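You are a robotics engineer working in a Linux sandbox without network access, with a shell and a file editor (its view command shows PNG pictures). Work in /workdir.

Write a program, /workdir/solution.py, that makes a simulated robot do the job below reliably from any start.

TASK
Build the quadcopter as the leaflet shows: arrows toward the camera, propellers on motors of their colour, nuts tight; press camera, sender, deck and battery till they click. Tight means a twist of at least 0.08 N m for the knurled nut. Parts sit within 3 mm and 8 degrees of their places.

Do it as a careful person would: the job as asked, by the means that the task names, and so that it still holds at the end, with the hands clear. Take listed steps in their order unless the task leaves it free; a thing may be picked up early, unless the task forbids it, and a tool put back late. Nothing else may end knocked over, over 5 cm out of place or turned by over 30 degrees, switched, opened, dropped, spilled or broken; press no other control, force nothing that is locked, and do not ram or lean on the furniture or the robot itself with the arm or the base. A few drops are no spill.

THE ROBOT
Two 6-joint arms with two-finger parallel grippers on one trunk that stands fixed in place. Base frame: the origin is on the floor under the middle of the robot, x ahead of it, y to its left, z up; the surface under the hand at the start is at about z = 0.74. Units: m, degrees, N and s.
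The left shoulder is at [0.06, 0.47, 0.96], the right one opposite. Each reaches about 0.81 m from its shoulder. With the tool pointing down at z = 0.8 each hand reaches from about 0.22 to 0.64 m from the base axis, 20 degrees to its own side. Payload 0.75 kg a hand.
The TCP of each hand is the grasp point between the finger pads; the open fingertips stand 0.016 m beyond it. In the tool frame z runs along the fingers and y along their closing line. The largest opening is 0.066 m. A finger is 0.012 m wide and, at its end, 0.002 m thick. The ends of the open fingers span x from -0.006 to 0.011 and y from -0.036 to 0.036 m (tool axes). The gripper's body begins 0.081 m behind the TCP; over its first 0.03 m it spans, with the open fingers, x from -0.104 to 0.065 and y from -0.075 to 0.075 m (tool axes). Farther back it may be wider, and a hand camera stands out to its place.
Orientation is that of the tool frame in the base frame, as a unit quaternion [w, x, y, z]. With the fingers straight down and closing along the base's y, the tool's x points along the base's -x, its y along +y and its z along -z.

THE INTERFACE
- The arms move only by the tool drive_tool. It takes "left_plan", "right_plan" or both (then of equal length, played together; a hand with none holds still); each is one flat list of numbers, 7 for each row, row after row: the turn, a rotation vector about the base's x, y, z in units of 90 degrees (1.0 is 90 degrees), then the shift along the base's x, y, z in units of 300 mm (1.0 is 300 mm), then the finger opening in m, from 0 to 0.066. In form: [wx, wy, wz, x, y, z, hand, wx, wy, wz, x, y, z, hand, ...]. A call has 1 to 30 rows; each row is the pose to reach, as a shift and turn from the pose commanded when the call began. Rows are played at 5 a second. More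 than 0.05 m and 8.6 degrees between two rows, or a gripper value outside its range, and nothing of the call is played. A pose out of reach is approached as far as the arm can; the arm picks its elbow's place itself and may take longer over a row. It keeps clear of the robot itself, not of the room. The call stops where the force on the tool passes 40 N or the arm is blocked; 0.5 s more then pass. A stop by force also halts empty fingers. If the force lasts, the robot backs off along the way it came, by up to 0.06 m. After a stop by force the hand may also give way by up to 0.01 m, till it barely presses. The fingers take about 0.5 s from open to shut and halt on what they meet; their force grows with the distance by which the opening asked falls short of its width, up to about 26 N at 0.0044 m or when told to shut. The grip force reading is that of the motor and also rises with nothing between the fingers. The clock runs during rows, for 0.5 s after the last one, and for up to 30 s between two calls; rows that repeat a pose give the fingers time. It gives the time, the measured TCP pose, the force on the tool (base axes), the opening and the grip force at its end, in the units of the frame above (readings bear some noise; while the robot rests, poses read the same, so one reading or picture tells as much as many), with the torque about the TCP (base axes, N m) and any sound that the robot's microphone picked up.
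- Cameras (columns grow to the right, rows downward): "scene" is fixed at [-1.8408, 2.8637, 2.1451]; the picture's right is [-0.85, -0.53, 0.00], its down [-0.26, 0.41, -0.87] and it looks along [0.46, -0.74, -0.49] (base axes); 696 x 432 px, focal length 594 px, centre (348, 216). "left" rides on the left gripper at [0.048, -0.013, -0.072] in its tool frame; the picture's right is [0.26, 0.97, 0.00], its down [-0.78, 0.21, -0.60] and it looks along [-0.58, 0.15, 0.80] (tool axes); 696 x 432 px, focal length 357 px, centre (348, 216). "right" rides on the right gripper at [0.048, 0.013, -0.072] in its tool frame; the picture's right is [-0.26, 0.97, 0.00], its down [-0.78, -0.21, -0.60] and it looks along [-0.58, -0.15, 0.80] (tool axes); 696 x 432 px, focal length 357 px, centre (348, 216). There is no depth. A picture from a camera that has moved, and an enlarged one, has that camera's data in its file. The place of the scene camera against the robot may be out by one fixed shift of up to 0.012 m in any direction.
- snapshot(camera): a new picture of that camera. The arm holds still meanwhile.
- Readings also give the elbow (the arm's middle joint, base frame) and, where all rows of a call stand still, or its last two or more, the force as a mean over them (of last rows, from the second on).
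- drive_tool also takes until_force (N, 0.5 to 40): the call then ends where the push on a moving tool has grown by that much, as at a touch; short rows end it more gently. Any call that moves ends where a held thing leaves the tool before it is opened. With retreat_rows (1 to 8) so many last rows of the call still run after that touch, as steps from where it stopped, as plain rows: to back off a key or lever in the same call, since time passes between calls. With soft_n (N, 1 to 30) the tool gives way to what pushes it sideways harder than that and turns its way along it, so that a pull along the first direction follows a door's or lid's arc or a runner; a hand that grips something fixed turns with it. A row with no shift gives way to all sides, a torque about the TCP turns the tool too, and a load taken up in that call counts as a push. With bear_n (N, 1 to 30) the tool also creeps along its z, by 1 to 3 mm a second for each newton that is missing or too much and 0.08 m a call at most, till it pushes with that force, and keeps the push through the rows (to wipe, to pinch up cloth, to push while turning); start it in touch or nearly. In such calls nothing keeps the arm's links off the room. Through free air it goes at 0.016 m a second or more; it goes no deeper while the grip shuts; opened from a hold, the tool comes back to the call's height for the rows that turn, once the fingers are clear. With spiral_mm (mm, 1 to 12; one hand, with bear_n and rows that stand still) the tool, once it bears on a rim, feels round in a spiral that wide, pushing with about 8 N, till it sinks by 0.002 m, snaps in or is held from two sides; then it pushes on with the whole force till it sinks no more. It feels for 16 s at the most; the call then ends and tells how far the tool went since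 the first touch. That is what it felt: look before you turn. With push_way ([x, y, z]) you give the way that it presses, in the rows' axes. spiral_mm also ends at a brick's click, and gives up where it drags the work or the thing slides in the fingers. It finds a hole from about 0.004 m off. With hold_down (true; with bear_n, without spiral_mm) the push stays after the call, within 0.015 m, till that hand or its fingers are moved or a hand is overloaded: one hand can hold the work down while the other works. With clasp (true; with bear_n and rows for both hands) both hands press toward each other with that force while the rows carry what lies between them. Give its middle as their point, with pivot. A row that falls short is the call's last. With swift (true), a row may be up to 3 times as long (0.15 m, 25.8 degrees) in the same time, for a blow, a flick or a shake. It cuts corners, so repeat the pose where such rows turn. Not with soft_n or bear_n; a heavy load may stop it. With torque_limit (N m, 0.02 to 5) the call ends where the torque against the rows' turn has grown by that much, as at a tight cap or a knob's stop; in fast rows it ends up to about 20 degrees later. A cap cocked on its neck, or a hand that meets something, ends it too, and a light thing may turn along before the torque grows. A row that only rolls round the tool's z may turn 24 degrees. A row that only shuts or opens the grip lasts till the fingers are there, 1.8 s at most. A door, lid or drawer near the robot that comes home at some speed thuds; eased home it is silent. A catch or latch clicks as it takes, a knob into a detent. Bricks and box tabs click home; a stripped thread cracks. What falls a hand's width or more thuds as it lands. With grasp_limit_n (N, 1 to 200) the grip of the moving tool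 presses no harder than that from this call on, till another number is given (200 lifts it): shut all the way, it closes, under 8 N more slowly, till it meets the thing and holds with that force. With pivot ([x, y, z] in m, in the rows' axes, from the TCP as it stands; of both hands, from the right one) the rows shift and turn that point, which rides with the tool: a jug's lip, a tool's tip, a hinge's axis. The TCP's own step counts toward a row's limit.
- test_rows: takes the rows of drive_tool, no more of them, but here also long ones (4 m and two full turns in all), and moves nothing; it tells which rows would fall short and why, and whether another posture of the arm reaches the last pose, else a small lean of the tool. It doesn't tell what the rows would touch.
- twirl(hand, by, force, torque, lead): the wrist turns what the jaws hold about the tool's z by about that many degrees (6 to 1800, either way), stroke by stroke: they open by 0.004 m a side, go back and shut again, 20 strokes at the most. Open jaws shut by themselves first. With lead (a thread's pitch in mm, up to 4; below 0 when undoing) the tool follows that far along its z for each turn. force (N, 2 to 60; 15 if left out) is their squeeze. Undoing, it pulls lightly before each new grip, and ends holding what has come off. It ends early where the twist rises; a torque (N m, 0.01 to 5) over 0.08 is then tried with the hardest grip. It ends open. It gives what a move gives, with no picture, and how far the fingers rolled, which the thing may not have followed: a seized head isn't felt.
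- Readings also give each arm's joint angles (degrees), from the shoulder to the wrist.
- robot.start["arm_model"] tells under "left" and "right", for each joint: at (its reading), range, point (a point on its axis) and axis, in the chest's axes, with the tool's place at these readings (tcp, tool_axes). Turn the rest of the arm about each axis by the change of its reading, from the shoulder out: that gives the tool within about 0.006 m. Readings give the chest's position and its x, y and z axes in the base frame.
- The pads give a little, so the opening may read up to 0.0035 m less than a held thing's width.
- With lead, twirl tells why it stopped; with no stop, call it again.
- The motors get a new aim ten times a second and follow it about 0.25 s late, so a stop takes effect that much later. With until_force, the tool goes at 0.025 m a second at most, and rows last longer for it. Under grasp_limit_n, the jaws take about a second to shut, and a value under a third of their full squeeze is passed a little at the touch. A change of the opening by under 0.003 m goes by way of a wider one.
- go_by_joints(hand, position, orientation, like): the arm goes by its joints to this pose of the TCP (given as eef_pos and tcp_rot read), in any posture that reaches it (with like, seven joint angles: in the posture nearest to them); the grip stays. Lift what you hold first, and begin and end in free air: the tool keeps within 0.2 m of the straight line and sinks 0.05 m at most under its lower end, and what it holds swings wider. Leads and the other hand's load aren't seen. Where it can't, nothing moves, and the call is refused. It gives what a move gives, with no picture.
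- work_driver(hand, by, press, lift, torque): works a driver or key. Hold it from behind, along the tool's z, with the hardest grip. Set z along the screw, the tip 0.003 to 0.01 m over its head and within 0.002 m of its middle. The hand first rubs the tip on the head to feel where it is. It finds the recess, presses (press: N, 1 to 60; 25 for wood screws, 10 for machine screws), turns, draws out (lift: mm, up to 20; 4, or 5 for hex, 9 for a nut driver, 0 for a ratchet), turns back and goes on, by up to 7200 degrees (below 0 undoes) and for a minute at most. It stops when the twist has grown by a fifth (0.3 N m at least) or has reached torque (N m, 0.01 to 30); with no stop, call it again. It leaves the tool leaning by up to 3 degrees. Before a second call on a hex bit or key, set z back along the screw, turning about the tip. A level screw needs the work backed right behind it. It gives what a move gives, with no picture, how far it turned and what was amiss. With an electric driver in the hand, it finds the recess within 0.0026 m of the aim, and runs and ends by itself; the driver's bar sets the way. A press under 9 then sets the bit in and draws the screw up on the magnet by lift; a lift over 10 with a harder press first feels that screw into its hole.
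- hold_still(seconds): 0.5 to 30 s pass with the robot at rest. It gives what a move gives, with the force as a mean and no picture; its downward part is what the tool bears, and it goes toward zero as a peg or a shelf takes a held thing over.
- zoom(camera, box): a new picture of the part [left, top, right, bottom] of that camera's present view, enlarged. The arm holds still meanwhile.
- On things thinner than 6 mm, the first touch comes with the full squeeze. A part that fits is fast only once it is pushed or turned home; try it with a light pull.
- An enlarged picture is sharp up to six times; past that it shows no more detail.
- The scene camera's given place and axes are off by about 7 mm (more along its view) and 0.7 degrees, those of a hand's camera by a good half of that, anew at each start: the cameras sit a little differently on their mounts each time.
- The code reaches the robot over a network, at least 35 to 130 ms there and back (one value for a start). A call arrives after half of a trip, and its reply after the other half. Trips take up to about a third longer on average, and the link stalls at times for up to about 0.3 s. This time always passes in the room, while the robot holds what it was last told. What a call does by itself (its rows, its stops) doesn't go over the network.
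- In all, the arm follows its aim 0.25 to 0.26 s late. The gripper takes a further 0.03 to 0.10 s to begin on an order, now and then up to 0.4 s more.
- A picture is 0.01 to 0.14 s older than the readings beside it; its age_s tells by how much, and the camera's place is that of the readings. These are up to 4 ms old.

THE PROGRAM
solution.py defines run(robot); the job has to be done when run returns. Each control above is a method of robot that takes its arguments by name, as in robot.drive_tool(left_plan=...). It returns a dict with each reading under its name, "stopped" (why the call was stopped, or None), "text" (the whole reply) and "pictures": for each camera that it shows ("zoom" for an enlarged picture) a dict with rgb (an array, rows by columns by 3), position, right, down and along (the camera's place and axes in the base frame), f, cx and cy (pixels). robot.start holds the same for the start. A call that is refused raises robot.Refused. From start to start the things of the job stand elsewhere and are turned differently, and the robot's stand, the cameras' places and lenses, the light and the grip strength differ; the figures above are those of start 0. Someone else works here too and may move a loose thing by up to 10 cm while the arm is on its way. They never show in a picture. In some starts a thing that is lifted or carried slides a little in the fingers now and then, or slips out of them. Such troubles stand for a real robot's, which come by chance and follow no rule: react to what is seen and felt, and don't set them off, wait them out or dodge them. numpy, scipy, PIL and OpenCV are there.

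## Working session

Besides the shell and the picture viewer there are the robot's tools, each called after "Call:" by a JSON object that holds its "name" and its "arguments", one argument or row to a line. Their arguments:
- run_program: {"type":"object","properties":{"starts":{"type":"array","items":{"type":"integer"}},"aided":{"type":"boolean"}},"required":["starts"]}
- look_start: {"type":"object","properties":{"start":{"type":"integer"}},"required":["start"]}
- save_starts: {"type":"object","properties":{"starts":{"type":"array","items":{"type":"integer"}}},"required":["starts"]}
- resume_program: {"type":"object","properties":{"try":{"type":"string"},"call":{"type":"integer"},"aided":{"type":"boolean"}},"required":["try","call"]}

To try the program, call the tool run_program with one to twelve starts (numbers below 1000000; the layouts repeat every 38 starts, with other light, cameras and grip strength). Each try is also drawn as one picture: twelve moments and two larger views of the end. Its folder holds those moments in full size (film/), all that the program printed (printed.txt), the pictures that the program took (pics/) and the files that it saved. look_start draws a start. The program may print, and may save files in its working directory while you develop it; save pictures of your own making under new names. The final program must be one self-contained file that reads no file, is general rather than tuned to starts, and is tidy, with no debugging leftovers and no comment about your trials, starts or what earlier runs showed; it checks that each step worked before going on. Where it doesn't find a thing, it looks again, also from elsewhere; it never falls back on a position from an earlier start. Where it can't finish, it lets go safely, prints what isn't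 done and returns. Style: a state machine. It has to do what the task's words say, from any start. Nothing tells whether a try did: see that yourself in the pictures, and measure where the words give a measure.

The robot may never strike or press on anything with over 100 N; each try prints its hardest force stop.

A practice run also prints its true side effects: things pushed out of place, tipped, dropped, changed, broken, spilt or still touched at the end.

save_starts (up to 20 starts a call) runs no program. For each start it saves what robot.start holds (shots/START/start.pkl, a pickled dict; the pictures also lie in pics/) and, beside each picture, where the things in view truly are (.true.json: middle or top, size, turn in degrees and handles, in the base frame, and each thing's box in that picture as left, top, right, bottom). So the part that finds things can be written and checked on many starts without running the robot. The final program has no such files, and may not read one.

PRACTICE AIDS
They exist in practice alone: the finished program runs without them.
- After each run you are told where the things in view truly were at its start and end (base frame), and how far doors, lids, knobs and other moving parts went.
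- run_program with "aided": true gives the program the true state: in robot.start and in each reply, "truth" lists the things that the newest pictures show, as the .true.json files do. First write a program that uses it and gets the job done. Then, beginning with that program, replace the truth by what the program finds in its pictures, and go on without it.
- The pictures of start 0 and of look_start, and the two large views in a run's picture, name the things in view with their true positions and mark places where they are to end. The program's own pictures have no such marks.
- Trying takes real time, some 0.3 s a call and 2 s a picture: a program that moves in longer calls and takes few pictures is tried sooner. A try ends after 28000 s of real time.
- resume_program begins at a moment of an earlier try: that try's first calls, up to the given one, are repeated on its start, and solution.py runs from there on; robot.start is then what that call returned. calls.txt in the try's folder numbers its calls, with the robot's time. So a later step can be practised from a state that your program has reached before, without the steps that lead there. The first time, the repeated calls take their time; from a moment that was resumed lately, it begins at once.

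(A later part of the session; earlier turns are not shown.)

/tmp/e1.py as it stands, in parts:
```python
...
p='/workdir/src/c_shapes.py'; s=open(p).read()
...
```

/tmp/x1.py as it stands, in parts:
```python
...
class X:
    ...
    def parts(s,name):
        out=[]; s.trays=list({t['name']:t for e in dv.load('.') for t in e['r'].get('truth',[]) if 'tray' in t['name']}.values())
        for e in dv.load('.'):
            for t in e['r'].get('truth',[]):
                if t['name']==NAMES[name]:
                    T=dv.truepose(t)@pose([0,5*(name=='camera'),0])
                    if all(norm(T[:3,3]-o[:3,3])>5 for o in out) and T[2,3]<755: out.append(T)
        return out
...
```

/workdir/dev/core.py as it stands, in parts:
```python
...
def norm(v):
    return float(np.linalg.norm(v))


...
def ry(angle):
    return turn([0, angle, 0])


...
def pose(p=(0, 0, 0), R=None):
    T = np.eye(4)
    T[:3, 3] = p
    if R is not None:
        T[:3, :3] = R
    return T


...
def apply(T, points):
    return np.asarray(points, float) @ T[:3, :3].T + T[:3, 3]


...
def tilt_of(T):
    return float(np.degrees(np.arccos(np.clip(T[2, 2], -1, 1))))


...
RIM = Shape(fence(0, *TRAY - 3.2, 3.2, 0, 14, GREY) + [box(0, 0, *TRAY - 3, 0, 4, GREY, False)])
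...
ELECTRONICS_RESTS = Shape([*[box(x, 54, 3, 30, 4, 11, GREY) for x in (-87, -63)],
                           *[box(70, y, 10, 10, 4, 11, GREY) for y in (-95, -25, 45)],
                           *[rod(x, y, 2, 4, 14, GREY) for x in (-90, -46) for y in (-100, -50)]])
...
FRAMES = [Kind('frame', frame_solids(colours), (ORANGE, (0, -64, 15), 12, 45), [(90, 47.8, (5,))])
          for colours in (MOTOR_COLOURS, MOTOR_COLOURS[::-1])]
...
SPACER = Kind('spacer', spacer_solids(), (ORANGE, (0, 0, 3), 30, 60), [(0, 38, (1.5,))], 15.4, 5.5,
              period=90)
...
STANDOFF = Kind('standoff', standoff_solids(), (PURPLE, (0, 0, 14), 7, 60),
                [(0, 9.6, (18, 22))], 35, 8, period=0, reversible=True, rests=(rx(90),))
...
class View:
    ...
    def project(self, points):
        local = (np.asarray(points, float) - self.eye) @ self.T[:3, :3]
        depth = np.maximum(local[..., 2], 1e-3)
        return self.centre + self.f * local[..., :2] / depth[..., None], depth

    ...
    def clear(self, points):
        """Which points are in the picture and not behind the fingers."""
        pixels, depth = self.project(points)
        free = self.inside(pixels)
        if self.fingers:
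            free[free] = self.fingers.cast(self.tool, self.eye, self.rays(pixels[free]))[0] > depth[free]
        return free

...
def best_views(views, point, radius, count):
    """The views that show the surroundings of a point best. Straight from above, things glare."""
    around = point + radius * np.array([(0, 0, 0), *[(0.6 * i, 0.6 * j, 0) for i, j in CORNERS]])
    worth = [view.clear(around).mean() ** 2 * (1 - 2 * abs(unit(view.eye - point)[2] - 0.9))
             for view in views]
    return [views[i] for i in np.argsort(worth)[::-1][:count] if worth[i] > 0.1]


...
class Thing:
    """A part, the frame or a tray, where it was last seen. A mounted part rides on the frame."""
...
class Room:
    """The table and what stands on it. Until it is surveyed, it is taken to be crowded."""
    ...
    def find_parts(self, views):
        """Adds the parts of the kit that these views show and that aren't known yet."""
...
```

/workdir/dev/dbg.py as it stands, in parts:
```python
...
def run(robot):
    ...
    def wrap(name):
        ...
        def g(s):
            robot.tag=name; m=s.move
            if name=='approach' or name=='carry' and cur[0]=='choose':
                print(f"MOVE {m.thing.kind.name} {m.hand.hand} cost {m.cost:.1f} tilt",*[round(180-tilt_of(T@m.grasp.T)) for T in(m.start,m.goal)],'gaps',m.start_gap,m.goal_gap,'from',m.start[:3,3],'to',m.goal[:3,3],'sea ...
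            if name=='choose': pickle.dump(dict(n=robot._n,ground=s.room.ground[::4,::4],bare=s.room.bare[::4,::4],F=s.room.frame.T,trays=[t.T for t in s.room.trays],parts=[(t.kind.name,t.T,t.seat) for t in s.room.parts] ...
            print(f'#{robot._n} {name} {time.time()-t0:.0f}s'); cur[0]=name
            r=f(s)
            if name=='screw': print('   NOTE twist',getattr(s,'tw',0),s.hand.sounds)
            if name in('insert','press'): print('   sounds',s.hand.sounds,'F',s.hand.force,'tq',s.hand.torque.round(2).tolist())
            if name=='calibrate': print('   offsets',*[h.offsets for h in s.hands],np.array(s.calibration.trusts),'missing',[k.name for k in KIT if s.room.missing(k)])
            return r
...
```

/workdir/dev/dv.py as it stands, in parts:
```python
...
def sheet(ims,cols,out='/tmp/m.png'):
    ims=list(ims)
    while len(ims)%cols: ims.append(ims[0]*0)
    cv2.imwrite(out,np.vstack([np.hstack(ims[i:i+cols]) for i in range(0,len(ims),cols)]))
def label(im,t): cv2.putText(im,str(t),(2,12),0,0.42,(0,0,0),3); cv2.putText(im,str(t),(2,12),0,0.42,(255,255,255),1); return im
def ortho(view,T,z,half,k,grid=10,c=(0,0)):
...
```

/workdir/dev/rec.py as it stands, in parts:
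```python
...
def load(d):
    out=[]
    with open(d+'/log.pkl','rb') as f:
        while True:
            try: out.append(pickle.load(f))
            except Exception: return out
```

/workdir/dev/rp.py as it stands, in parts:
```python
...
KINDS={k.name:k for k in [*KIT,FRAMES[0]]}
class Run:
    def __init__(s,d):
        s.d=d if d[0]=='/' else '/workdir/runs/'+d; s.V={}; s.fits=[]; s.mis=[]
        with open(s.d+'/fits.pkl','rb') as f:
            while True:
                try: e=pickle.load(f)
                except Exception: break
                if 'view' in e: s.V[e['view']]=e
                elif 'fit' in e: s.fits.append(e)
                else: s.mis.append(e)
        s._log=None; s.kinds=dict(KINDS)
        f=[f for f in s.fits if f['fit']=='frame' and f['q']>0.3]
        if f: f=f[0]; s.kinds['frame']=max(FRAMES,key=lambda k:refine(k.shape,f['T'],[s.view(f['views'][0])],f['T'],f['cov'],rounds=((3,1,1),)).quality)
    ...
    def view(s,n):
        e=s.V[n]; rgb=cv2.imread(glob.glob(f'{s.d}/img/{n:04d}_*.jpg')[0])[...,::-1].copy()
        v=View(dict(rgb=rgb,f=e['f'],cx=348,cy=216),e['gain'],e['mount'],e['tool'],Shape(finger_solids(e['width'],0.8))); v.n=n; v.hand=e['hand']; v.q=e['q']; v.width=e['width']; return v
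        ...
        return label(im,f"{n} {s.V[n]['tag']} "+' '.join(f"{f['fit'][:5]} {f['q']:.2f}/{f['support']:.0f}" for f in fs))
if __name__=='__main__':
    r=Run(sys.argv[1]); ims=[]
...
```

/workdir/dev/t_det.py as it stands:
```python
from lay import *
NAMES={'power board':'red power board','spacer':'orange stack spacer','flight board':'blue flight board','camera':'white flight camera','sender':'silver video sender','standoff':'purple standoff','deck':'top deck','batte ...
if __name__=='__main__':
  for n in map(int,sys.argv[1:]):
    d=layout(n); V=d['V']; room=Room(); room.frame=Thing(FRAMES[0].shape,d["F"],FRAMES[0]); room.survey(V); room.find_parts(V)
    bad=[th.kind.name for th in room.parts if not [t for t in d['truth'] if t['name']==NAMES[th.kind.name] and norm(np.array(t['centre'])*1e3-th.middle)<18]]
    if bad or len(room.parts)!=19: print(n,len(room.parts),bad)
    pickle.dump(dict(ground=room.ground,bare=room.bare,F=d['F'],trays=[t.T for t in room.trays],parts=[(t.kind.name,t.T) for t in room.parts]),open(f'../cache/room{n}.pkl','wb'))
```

```bash
cd /workdir/dev; cat harness.py; cat rec.py; grep -n "^def \|^class " dv.py; ls ../runs | tail -15; df -h /workdir | tail -1
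```

```text
# MODES={start:('flip',[names])|('drop',n)|('bias',mm)}
import os
def PATCH(job,robot):
    start=int(os.getcwd().split('start')[-1]); mode,arg=MODES.get(start,(None,None)); rng=np.random.default_rng(start); room,P=job.room,job.planner; K={k.name:k for k in KIT}
    def states(st):
        while st not in(State.CHOOSE,State.FINISH):
            try: st=getattr(job,st.name.lower())()
            except (Trouble,robot.Refused) as t: print(f'{st.name}: {t}'); st=State.RECOVER if st is not State.RECOVER else State.CHOOSE
            if st is State.SURVEY and room.trays: break
    def do(m): job.move=m; job.views=[]; job.take_over(); states(State.CARRY if job.hand.load else State.APPROACH)
    def find(part,fallback=None):
        if fallback is not None: part.T=fallback
        job.lose(part); before=list(room.parts); n=robot._n
        pickle.dump(dict(n=n,kind=part.kind.name,T=part.T,ground=room.ground[::4,::4],bare=room.bare[::4,::4],F=room.frame.T,trays=[t.T for t in room.trays],parts=[(t.kind.name,t.T,t.seat) for t in room.parts]),open(f'lost{n:04d}.pkl','wb'))
        states(State.SEARCH); job.lost=None
        new=[p for p in room.parts if p not in before and p.kind is part.kind]
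        print('FOUND',part.kind.name,[(p.middle.round().tolist(),p.T[2,:3].round(1).tolist()) for p in new],'expected',None if fallback is None else fallback[2,:3].round(1).tolist())
        if fallback is not None and (not new or part.kind.rest(new[0].T) is not part.kind.rest(fallback) or norm(new[0].middle-part.middle)>40):
            room.parts[:]=before+[part]; return part
        return new[0] if new else None
    def flip():
        states(State.START)
        seq={'nut':[rx(90),rx(180)],'camera':[rx(-90),[ry(90),ry(180)][start%2]],'battery':[rx(90),[ry(90),ry(180)][start%2]],'deck':[rx(101)],'power board':[rx(101)],'flight board':[rx(101)],'standoff':[rx(90)],'sender':[ry(90)]}
        for name in arg:
            kind=K[name]; part=min(room.loose(kind),key=lambda p:p.T[0,3]); ends=kind.ends
            for target in seq[name]:
                for _ in range(4):
                    kind.ends=[target]+([target@rz(a) for a in(90,180,270)] if 'board' in name else []); h=room.heights([part]); goals=P.spots(part,h,kind.ends)
                    m=P.transfer(part,goals,h,grasps=kind.turnovers(kind.rest(part.T))); kind.ends=ends
                    if not m: print('NO TUMBLE',name); break
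                    job.lost=None; do(m); arrived=norm(part.T-m.goal)<12
                    if not arrived and job.lost: part=find(part) or part
                    if arrived and m.index<len(goals):
                        T=part.T
                        if -0.5<m.goal[2,2]<-0.1:
                            T=m.goal; c=apply(T,kind.shape.corners); foot=c[c[:,2].argmin()]; T=pose(foot,swing(T[:3,2],-UP))@pose(-foot)@T; T=raised(T,foot[2]-apply(T,kind.shape.corners)[:,2].min())
                        part=find(part,T); break
            print('RIGHTING',name)
            for _ in range(6):
                if kind.rest(part.T)[2,2]>0.9: break
                h=room.heights([part]); m=P.righting(part) or P.transfer(part,P.spots(part,h,[np.eye(3)]),h)
                if not m: print('NO RIGHTING',name); break
                job.lost=None; do(m)
                if job.lost: part=find(part)
                if not part: break
            print('END',name,part and part.T[2,:3].round(1).tolist())
        job.finish()
    def drop():
        states(State.START); kinds=[NUT,NUT,NUT,CAMERA,FLIGHT_BOARD,POWER_BOARD,DECK,BATTERY,SPACER,PROPELLERS[BLUE],PROPELLERS[GREEN],SENDER,STANDOFF,STANDOFF]; used=[]
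        def carry():
            hand=job.hand; print(f'#{robot._n} carry 0s'); robot.tag='carry'; play=Arm.play
            def play2(s,aims,openings=None,**kw):
                k=int(rng.integers(1,len(aims))); return play(s,aims[:k+3],[0]*k+[OPEN]*3,**kw)
            goal=hand.above(job.over_goal(0),24); Arm.play=play2
            try: hand.travel(goal)
            except Trouble: pass
            Arm.play=play; hand.load=None; hand.stopped=''; return State.CHOOSE
        job.carry=carry
        for i in rng.permutation(len(kinds))[:arg]:
            kind=kinds[i]; steps=[s for s in job.steps if s.kind is kind]; parts=[p for p in room.loose(kind) if p not in used]
            if not parts: continue
            part=parts[0]; m=P.transfer(part,np.array([room.frame.T@s.seat for s in steps]),room.heights([part])) or P.clearing(part)
            if m: do(m); used.append(find(part))
        job.finish()
    if mode=='bias':
        mf=Job.misfit; bias={}
        def misfit(s,*a):
            m=mf(s,*a); return m+bias.setdefault(s.move.step,np.r_[0,0,0,arg*rz(rng.uniform(0,360))[:,0]])
        Job.misfit=misfit
    elif mode: job.run=dict(flip=flip,drop=drop)[mode]
import pickle, time, cv2, numpy as np, os
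class Rec:
    """wraps robot; logs calls to log.pkl (appended) and pictures to img/"""
    def __init__(s,robot):
        s._r=robot; s.start=robot.start; s.Refused=robot.Refused; s._n=0; s._f=open('log.pkl','wb'); s._t=time.time(); s.tag=''
        os.makedirs('img',exist_ok=True); s._log('start',{},robot.start)
    def _log(s,name,kw,r):
        d={k:v for k,v in r.items() if k!='pictures'}
        d['pictures']={}
        for k,p in r.get('pictures',{}).items():
            fn=f'img/{s._n:04d}_{k}.jpg'; cv2.imwrite(fn,p['rgb'][...,::-1],[cv2.IMWRITE_JPEG_QUALITY,97,cv2.IMWRITE_JPEG_SAMPLING_FACTOR,cv2.IMWRITE_JPEG_SAMPLING_FACTOR_444])
            d['pictures'][k]={a:b for a,b in p.items() if a!='rgb'}; d['pictures'][k]['file']=os.path.abspath(fn)
        pickle.dump(dict(n=s._n,name=name,kw=kw,r=d,wall=time.time()-s._t,tag=s.tag),s._f); s._f.flush(); s._n+=1
    def __getattr__(s,name):
        f=getattr(s._r,name)
        def g(**kw):
            r=f(**kw); s._log(name,kw,r); return r
        return g
def load(d):
    out=[]
    with open(d+'/log.pkl','rb') as f:
        while True:
            try: out.append(pickle.load(f))
            except Exception: return out
8:def campose(p):
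11:def pic(e):
13:def shots(run,tags=None):
19:def truepose(t): return pose([t['centre'][0]*1e3,t['centre'][1]*1e3,t['foot_top_z'][0]*1e3],rz(t['yaw']))
20:def draw(view,items,k=2,crop=None,others=()):
31:def sheet(ims,cols,out='/tmp/m.png'):
35:def label(im,t): cv2.putText(im,str(t),(2,12),0,0.42,(0,0,0),3); cv2.putText(im,str(t),(2,12),0,0.42,(255,255,255),1); return im
36:def ortho(view,T,z,half,k,grid=10,c=(0,0)):
49:def plot(series,w=1400,h=190,title=''):
63:def aims(run):
72:class FakeRobot:
021_start3
021_start4
021_start5
021_start6
021_start7
022_start0
022_start1
022_start11
022_start12
022_start13
022_start15
022_start2
022_start5
022_start8
022_start9
/dev/vda        252G  6.7G   75G   9% /
```

```bash
cd /workdir/dev; cat > cases.py <<'E'
"""all search cases of harness runs, with truth"""
from rp import *
from t_det import NAMES
def cases(pattern='022_start*'):
    out=[]
    for d in sorted(glob.glob('/workdir/runs/'+pattern)):
        r=Run(d); L={e['n']:e for e in r.log}
        for f in sorted(glob.glob(d+'/lost*.pkl')):
            s=pickle.load(open(f,'rb')); vs=[]
            for n in sorted(r.V):
                if n>=s['n']:
                    if r.V[n]['tag']!='search' or len(vs)==4: break
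                    vs.append(n)
            T=[]
            for n in vs:
                for t in L[n]['r'].get('truth',[]):
                    if t['name']==NAMES[s['kind']] and not any(norm(np.subtract(t['centre'],o['centre']))<.004 for o in T): T.append(t)
            known=[apply(p[1],KINDS[p[0]].shape.middle) for p in s['parts'] if p[0]==s['kind']]
            T=[t for t in T if all(norm((np.array(t['centre'])*1e3-k)[:2])>14 for k in known)]
            out.append(dict(run=d,n=s['n'],kind=s['kind'],views=vs,truth=T,file=f,swap=FRAMES.index(r.kinds['frame'])))
    return out
if __name__=='__main__':
    C=cases(); pickle.dump(C,open('/workdir/cache/cases.pkl','wb'))
    print([c['truth'] for c in C if c['truth']][3])
    for i,c in enumerate(C):
        print(i,c['run'].split('start')[-1],c['n'],c['kind'],len(c['views']),*[(np.round(np.array(t['centre'])*1e3).astype(int).tolist(),np.round(np.array(t['foot_top_z'])*1e3-740).astype(int).tolist()) for t in c['truth']])
E
python cases.py 2>&1 | head -150
```

```text
[{'name': 'knurled nut', 'centre': [0.334, 0.308, 0.75], 'size': [0.017, 0.017, 0.012], 'yaw': 82.0, 'tilt': 180, 'foot_top_z': [0.744, 0.756]}]
0 0 95 flight board 4 ([326, 153, 743], [0, 6])
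1 0 127 flight board 4 ([386, 324, 747], [4, 10])
2 0 157 nut 4 ([292, 29, 748], [-3, 19])
3 0 209 nut 4 ([334, 308, 750], [4, 16])
4 0 281 battery 4 ([333, -57, 776], [0, 72])
5 0 321 battery 4 ([291, -293, 757], [0, 35])
6 1 95 power board 4 ([362, 280, 752], [3, 21])
7 1 113 power board 4 ([361, 282, 752], [3, 21])
8 1 164 camera 4 ([373, 2, 753], [0, 26])
9 1 216 camera 4 ([430, 261, 753], [4, 23])
10 1 227 camera 4 ([426, 202, 753], [4, 23])
11 1 315 battery 4 ([373, 200, 780], [4, 76])
12 1 363 battery 4 ([399, 169, 759], [4, 34])
13 11 88 nut 4 ([360, -146, 746], [0, 12])
14 11 99 standoff 4 ([472, 379, 754], [0, 28])
15 11 120 blue propeller 4 ([421, -284, 754], [0, 27])
16 11 140 nut 4 ([293, -243, 746], [0, 12])
17 11 161 spacer 4 ([426, -30, 749], [0, 19])
18 11 181 sender 4 ([411, 316, 754], [2, 27])
19 11 199 flight board 4 ([466, -13, 756], [11, 21])
20 11 224 standoff 4 ([396, -84, 765], [11, 39])
21 11 246 camera 4 ([605, 147, 750], [0, 20])
22 11 265 green propeller 4 ([433, -221, 767], [11, 42])
23 11 284 battery 4 ([497, 228, 759], [4, 34])
24 11 296 nut 4 ([458, -275, 750], [4, 16])
25 12 88 nut 4 ([637, -424, 746], [0, 12])
26 12 107 flight board 4 ([494, 148, 752], [4, 20])
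27 12 128 blue propeller 4 ([395, -14, 750], [-4, 23])
28 12 148 green propeller 4 ([479, -337, 748], [4, 12])
29 12 168 battery 4 ([366, -10, 755], [0, 30])
30 12 187 nut 4 ([370, -155, 746], [0, 12])
31 12 207 sender 4 ([347, 75, 762], [0, 44])
32 12 228 camera 4 ([600, -19, 749], [0, 19])
33 12 249 nut 4 ([478, -161, 746], [0, 12])
34 12 272 standoff 4 ([530, 15, 754], [0, 28])
35 12 293 standoff 4 ([286, 27, 754], [0, 28])
36 12 312 spacer 4 ([278, -53, 742], [0, 5])
37 13 85 spacer 4 ([465, 22, 742], [0, 5])
38 13 107 nut 4 ([390, -396, 750], [4, 16])
39 13 126 nut 4 ([386, -355, 750], [4, 16])
40 13 147 battery 4 ([312, 65, 755], [0, 30])
41 13 170 nut 4 ([384, -37, 748], [-3, 19])
42 13 190 flight board 4 ([500, 166, 754], [11, 17])
43 13 210 green propeller 4 ([438, -163, 753], [6, 20])
44 13 228 camera 4 ([352, -31, 750], [0, 20])
45 13 247 sender 4 ([385, 247, 757], [4, 30])
46 13 266 standoff 4 ([423, 17, 745], [-2, 11])
47 13 287 blue propeller 4 ([494, -111, 748], [-4, 19])
48 13 308 standoff 4 ([589, 127, 758], [4, 32])
49 15 88 nut 4 ([331, -268, 750], [4, 16])
50 15 107 standoff 4 ([458, 60, 754], [0, 28])
51 15 127 battery 4 ([509, 172, 765], [4, 46])
52 15 147 spacer 4 ([455, 191, 758], [4, 32])
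53 15 160 power board 4 ([360, 215, 754], [11, 17])
54 15 178 sender 4 ([327, -3, 762], [0, 44])
55 15 199 nut 4 ([655, -342, 746], [0, 12])
56 15 219 green propeller 4 ([380, -126, 744], [0, 8])
57 15 239 standoff 4 ([618, 215, 754], [0, 28])
58 15 249 flight board 4 ([497, 214, 754], [11, 17])
59 15 270 blue propeller 4 ([523, -170, 751], [-5, 27])
60 15 290 nut 4 ([320, -223, 750], [4, 16])
61 2 76 deck 4 ([510, 278, 757], [11, 23])
62 2 165 camera 4 ([322, -27, 753], [0, 26])
63 2 199 camera 4 ([296, -1, 749], [0, 19])
64 2 222 camera 4 ([296, -1, 749], [0, 19])
65 2 296 standoff 4 ([345, 321, 749], [2, 15])
66 2 325 standoff 4 ([323, 0, 745], [-2, 11])
67 5 95 nut 4 ([406, -247, 752], [1, 23])
68 5 144 nut 4 ([376, -1, 746], [0, 12])
69 5 303 flight board 4 ([300, -57, 749], [0, 18])
70 5 316 flight board 4 ([300, -57, 749], [0, 18])
71 5 329 flight board 4 ([300, -57, 749], [0, 18])
72 5 342 flight board 4 ([300, -57, 749], [0, 18])
73 5 355 flight board 4 ([300, -57, 749], [0, 18])
74 5 368 flight board 4 ([300, -57, 749], [0, 18])
75 5 381 flight board 4 ([300, -57, 749], [0, 18])
76 8 85 nut 4 ([377, 2, 748], [-3, 19])
77 8 134 nut 4 ([339, -27, 746], [0, 12])
78 8 207 power board 4 ([380, 249, 747], [4, 10])
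79 8 270 power board 4 ([301, -112, 743], [0, 6])
80 8 301 power board 4 ([296, -63, 743], [0, 6])
81 8 330 sender 4 ([394, -206, 752], [0, 24])
82 8 341 sender 4 ([394, -206, 752], [0, 24])
83 8 352 sender 4 ([394, -206, 752], [0, 24])
84 8 363 sender 4 ([394, -206, 752], [0, 24])
85 8 374 sender 4 ([394, -206, 752], [0, 24])
86 8 385 sender 4 ([394, -206, 752], [0, 24])
87 8 396 sender 4 ([394, -206, 752], [0, 24])
88 9 87 blue propeller 4 ([437, -377, 751], [4, 18])
89 9 108 battery 4 ([484, -35, 774], [0, 69])
90 9 129 nut 4 ([613, -241, 750], [4, 16])
91 9 150 deck 4 ([531, 43, 746], [0, 12])
92 9 169 green propeller 4 ([452, -232, 757], [0, 35])
93 9 189 standoff 4 ([436, -26, 765], [11, 39])
94 9 201 sender 4 ([469, 352, 766], [4, 48])
95 9 221 camera 4 ([592, 378, 750], [0, 20])
96 9 241 standoff 4 ([496, 99, 754], [0, 29])
97 9 261 spacer 4 ([479, 167, 753], [11, 16])
98 9 279 flight board 4 ([550, 165, 754], [11, 17])
99 9 290 nut 4 ([681, -185, 746], [0, 12])
100 9 308 nut 4 ([439, -201, 746], [0, 12])
```

```bash
cd /workdir/dev; cat > t_lost.py <<'E'
"""t_lost.py [ids|kind] : offline re-find on harness cases"""
from rp import *
import time
C=pickle.load(open('/workdir/cache/cases.pkl','rb')); RUNS={}
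def setup(i):
    c=C[i]; r=RUNS.get(c['run']) or RUNS.setdefault(c['run'],Run(c['run'])); s=pickle.load(open(c['file'],'rb')); room=Room(); room.ground,room.bare=(s[k].repeat(4,0).repeat(4,1) for k in('ground','bare'))
    fk=FRAMES[c['swap']]; room.frame=Thing(fk.shape,s['F'],fk); room.trays=[Thing(sh,T) for sh,T in zip((RIM,RIM,ELECTRONICS_RESTS),s['trays'])]
    for name,T,seat in s['parts']: k=KINDS[name]; t=Thing(k.shape,T,k); t.seat=seat; room.parts.append(t)
    return c,room,[r.view(n) for n in c['views']],s
def crop(v,p,half,size=200):
    (x,y),d=v.project(p); z=2*half*v.f/d
    return cv2.warpAffine(v.rgb[...,::-1],np.array([[size/z,0,size/2-x*size/z],[0,size/z,size/2-y*size/z]]),(size,size),flags=cv2.INTER_CUBIC)
def ids(args):
    out=[]
    for a in args: out+=[int(a)] if a.isdigit() else list(range(*map(int,a.split(':')))) if ':' in a else [i for i,c in enumerate(C) if a in c['kind']]
    return [i for i in out if i not in(7,64,70,71,72,73,74,75,82,83,84,85,86,87)]
if __name__=='__main__':
    ok=0; I=ids(sys.argv[1:])
    for i in I:
        c,room,V,s=setup(i); k=KINDS[c['kind']]; n=len(room.parts); t0=time.time(); room.find_parts(V); t=c['truth'][0]; p=np.array(t['centre'])*1e3
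        new=[x for x in room.parts[n:] if x.kind is k]; tt=t.get('tilt',0)
        good=[x for x in new if norm(x.middle-p)<12 and (abs(tilt_of(x.T)-tt)<12 or k in(STANDOFF,SPACER) and abs(180-tilt_of(x.T)-tt)<12)]
        ok+=bool(good)
        if not good: print(i,c['kind'],'tilt',tt,'away',round(norm((p-s['T'][:3,3])[:2])),'seen',sum(bool(v.clear(p[None])[0]) for v in V),'->',[(round(norm(x.middle-p)),round(tilt_of(x.T))) for x in new],f'{time.time()-t0:.0f}s',flush=True)
    print('ok',ok,'of',len(I))
E
python - <<'E' 2>&1 | head -30
from t_lost import *
import collections
D=collections.defaultdict(list)
for i,c in enumerate(C):
    if int(c['run'].split('start')[-1])>8: D[c['kind']].append((i,c['truth'][0].get('tilt',0)))
for k,v in D.items(): print(k,v)
E
(python t_lost.py 0:50 > /tmp/a.txt 2>&1 & python t_lost.py 50:101 > /tmp/b.txt 2>&1; wait); head -60 /tmp/a.txt /tmp/b.txt
```

```text
nut [(13, 0), (16, 0), (24, 0), (25, 0), (30, 0), (33, 0), (38, 0), (39, 0), (41, 90), (49, 180), (55, 0), (60, 0), (90, 0), (99, 0), (100, 0)]
standoff [(14, 0), (20, 0), (34, 0), (35, 0), (46, 90), (48, 0), (50, 0), (57, 0), (93, 0), (96, 33)]
blue propeller [(15, 149), (27, 24), (47, 17), (59, 27), (88, 90)]
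spacer [(17, 158), (36, 180), (37, 180), (52, 39), (97, 0)]
sender [(18, 93), (31, 0), (45, 73), (54, 0), (94, 0)]
flight board [(19, 5), (26, 16), (42, 0), (58, 0), (98, 0)]
camera [(21, 0), (32, 90), (44, 0), (95, 0)]
green propeller [(22, 32), (28, 0), (43, 167), (56, 180), (92, 13)]
battery [(23, 0), (29, 0), (40, 0), (51, 19), (89, 39)]
power board [(53, 0)]
deck [(91, 0)]
==> /tmp/a.txt <==
2 nut tilt 90 away 5 seen 4 -> [] 0s
3 nut tilt 180 away 2 seen 4 -> [(1, 0)] 1s
4 battery tilt 90 away 17 seen 4 -> [] 1s
6 power board tilt 18 away 5 seen 4 -> [(4, 3)] 1s
11 battery tilt 90 away 11 seen 4 -> [] 0s
15 blue propeller tilt 149 away 123 seen 2 -> [(7, 1)] 0s
17 spacer tilt 158 away 34 seen 4 -> [(4, 3)] 0s
22 green propeller tilt 32 away 40 seen 4 -> [(6, 1)] 0s
24 nut tilt 0 away 5 seen 4 -> [] 0s
26 flight board tilt 16 away 115 seen 3 -> [(3, 2)] 2s
27 blue propeller tilt 24 away 39 seen 4 -> [(4, 7)] 0s
41 nut tilt 90 away 56 seen 4 -> [] 0s
43 green propeller tilt 167 away 42 seen 4 -> [(8, 3)] 1s
45 sender tilt 73 away 70 seen 4 -> [] 1s
47 blue propeller tilt 17 away 143 seen 4 -> [(6, 5)] 2s
49 nut tilt 180 away 110 seen 3 -> [(1, 0)] 1s
ok 33 of 49

==> /tmp/b.txt <==
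51 battery tilt 19 away 145 seen 1 -> [(10, 85)] 1s
52 spacer tilt 39 away 54 seen 4 -> [(4, 1)] 0s
53 power board tilt 0 away 4 seen 4 -> [(4, 180)] 1s
56 green propeller tilt 180 away 46 seen 4 -> [(3, 0)] 0s
59 blue propeller tilt 27 away 45 seen 4 -> [(6, 1)] 0s
62 camera tilt 90 away 10 seen 4 -> [] 2s
67 nut tilt 90 away 7 seen 4 -> [] 0s
68 nut tilt 180 away 1 seen 4 -> [(2, 0)] 0s
69 flight board tilt 160 away 1 seen 4 -> [(2, 179)] 1s
76 nut tilt 90 away 3 seen 4 -> [] 0s
77 nut tilt 180 away 5 seen 4 -> [(4, 0)] 0s
78 power board tilt 0 away 6 seen 4 -> [(7, 179)] 1s
88 blue propeller tilt 90 away 82 seen 3 -> [(12, 0)] 1s
89 battery tilt 39 away 35 seen 4 -> [] 1s
91 deck tilt 0 away 127 seen 3 -> [(50, 172)] 2s
96 standoff tilt 33 away 65 seen 4 -> [(14, 1)] 1s
ok 22 of 38
```

```bash
cd /workdir/dev; cat > t_see.py <<'E'
from t_lost import *
size=int(sys.argv[1]); cols=int(sys.argv[2]); nv=int(sys.argv[3]); ims=[]
for i in ids(sys.argv[4:]):
    c,room,V,s=setup(i); t=c['truth'][0]; p=np.array(t['centre'])*1e3; k=KINDS[c['kind']]
    for v in (best_views(V,p,k.shape.radius,nv) or V[:1]): ims.append(label(crop(v,p,k.shape.radius+14,size),f"{i} {c['kind'][:6]} {t.get('tilt',0)}"))
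sheet(ims,cols)
E
python t_see.py 220 6 1 15 22 27 43 47 56 59 88 92 17 52 97 26 19 42 98 45 51 89 96 6 69 91 24
```

```text
(no output)
```

View /tmp/m.png

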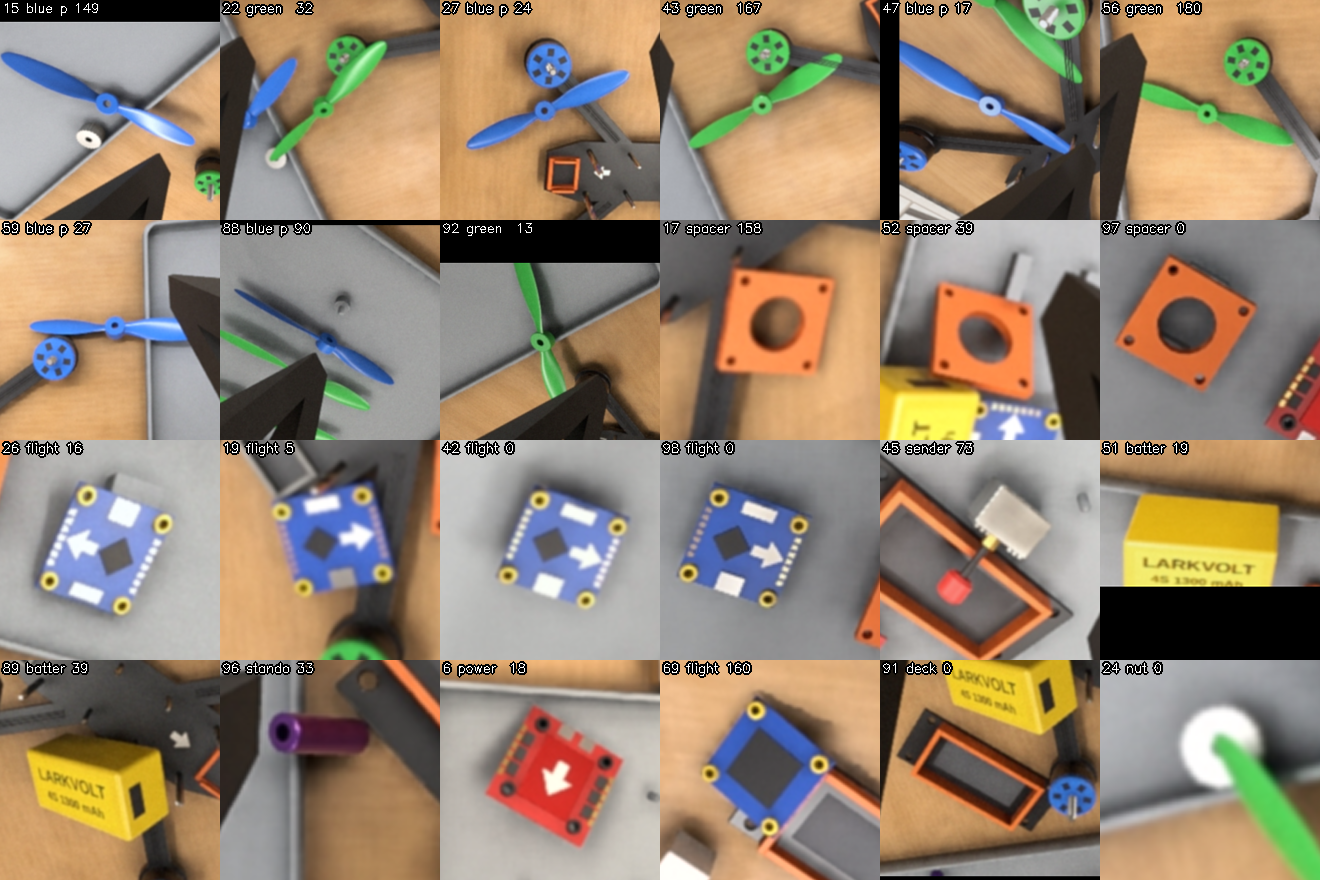

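```bash
cd /workdir
for d in runs/020_start* runs/021_start*; do echo $d $(grep -h "slipped out" $d/out.txt | sed 's/ slipped.*//; s/: the//' | tr '\n' ';'); done | head -20
```

```text
runs/020_start0
runs/020_start1
runs/021_start0
runs/021_start10 SURVEY flight board;CARRY flight board;
runs/021_start2
runs/021_start23
runs/021_start27
runs/021_start3
runs/021_start4
runs/021_start5
runs/021_start6 CARRY deck;
runs/021_start7 CARRY frame;CARRY flight board;
```

```bash
cd /workdir/dev; python t_see.py 165 8 4 2 41 3 49 77 13 79 0 62 4 32 9
```

```text
(no output)
```

View /tmp/m.png

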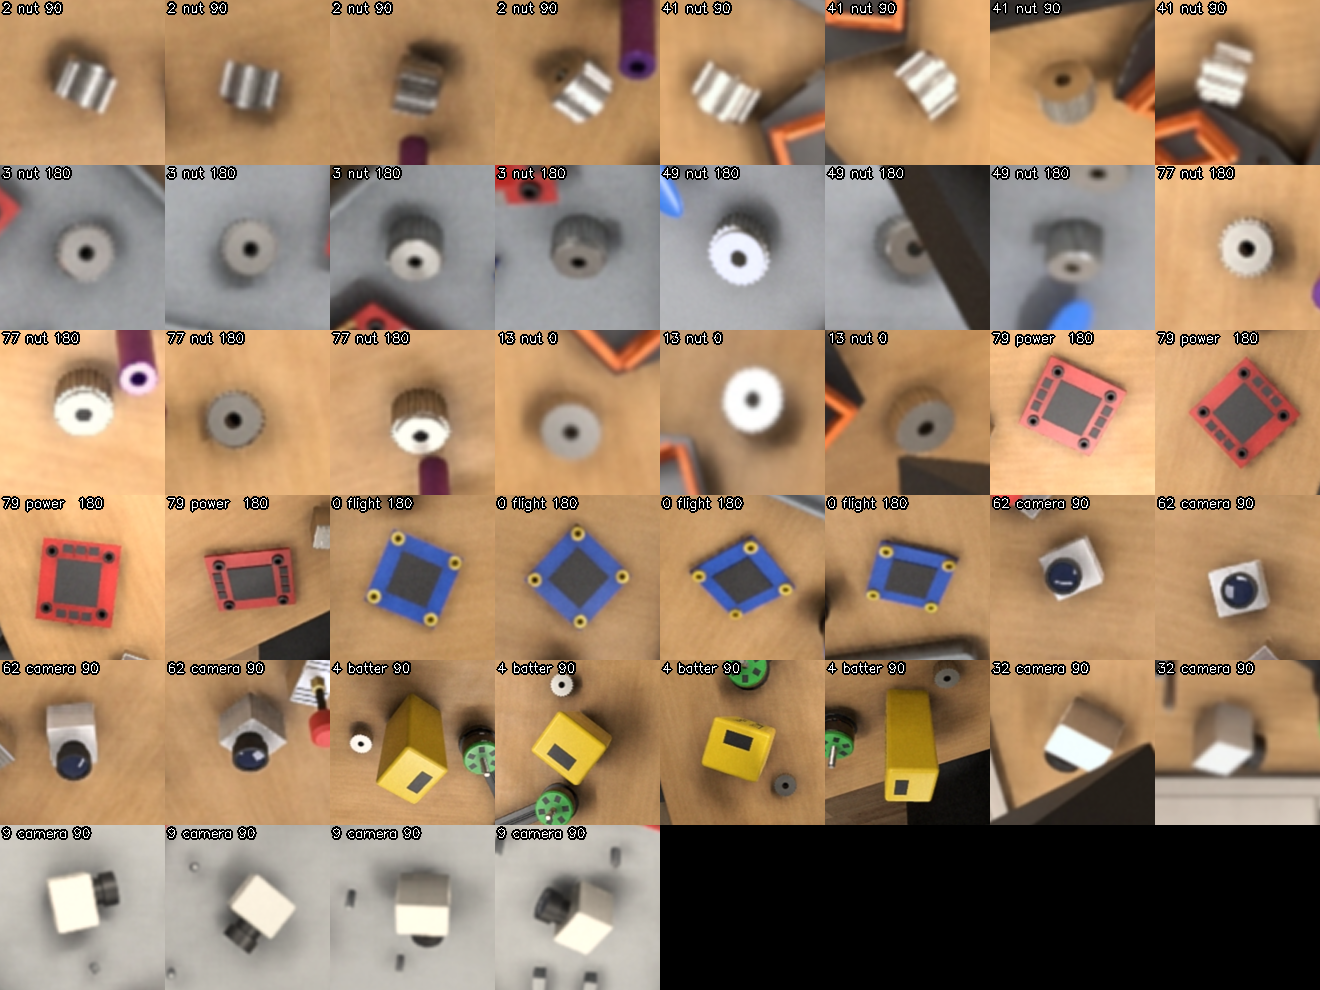

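```bash
cd /workdir/dev; sed -n 36,48p dv.py; python - <<'E' 2>&1 | head -30
from t_lost import *
ims=[]
for i in (79,80,0):
    c,room,V,s=setup(i); k=KINDS[c['kind']]; room.find_parts(V); th=room.parts[-1]; print(th.kind.name,tilt_of(th.T))
    T=th.T@pose(R=ry(180))
    for v in best_views(V,th.middle,30,2)[:1]: ims.append(ortho(v,T,-1.5,28,7,5))
sheet(ims,3)
E
```

```text
def ortho(view,T,z,half,k,grid=10,c=(0,0)):
    g=(np.arange(int(2*half*k))+0.5)/k-half; X,Y=np.meshgrid(g+c[0],-g+c[1])
    px,_=view.project(apply(T,np.stack([X,Y,X*0+z],-1)))
    im=np.clip(cv2.remap(view.rgb,px.astype(np.float32),None,cv2.INTER_CUBIC),0,255).astype(np.uint8)[...,::-1].copy()
    o=im.copy()
    for v in range(-200,201,grid):
        a=int((v-c[0]+half)*k); b=int((half-v+c[1])*k)
        cv2.line(o,(a,0),(a,9999),(255,255,0)); cv2.line(o,(0,b),(9999,b),(255,255,0))
    im=cv2.addWeighted(im,0.7,o,0.3,0)
    for v in range(-200,201,grid):
        a=int((v-c[0]+half)*k); b=int((half-v+c[1])*k)
        cv2.putText(im,str(v),(a+1,10),0,0.35,(255,255,255)); cv2.putText(im,str(v),(0,b-1),0,0.35,(255,255,255))
    return im
power board 178.77538395588857
power board 0.5241070638545491
flight board 179.42478491117507
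```

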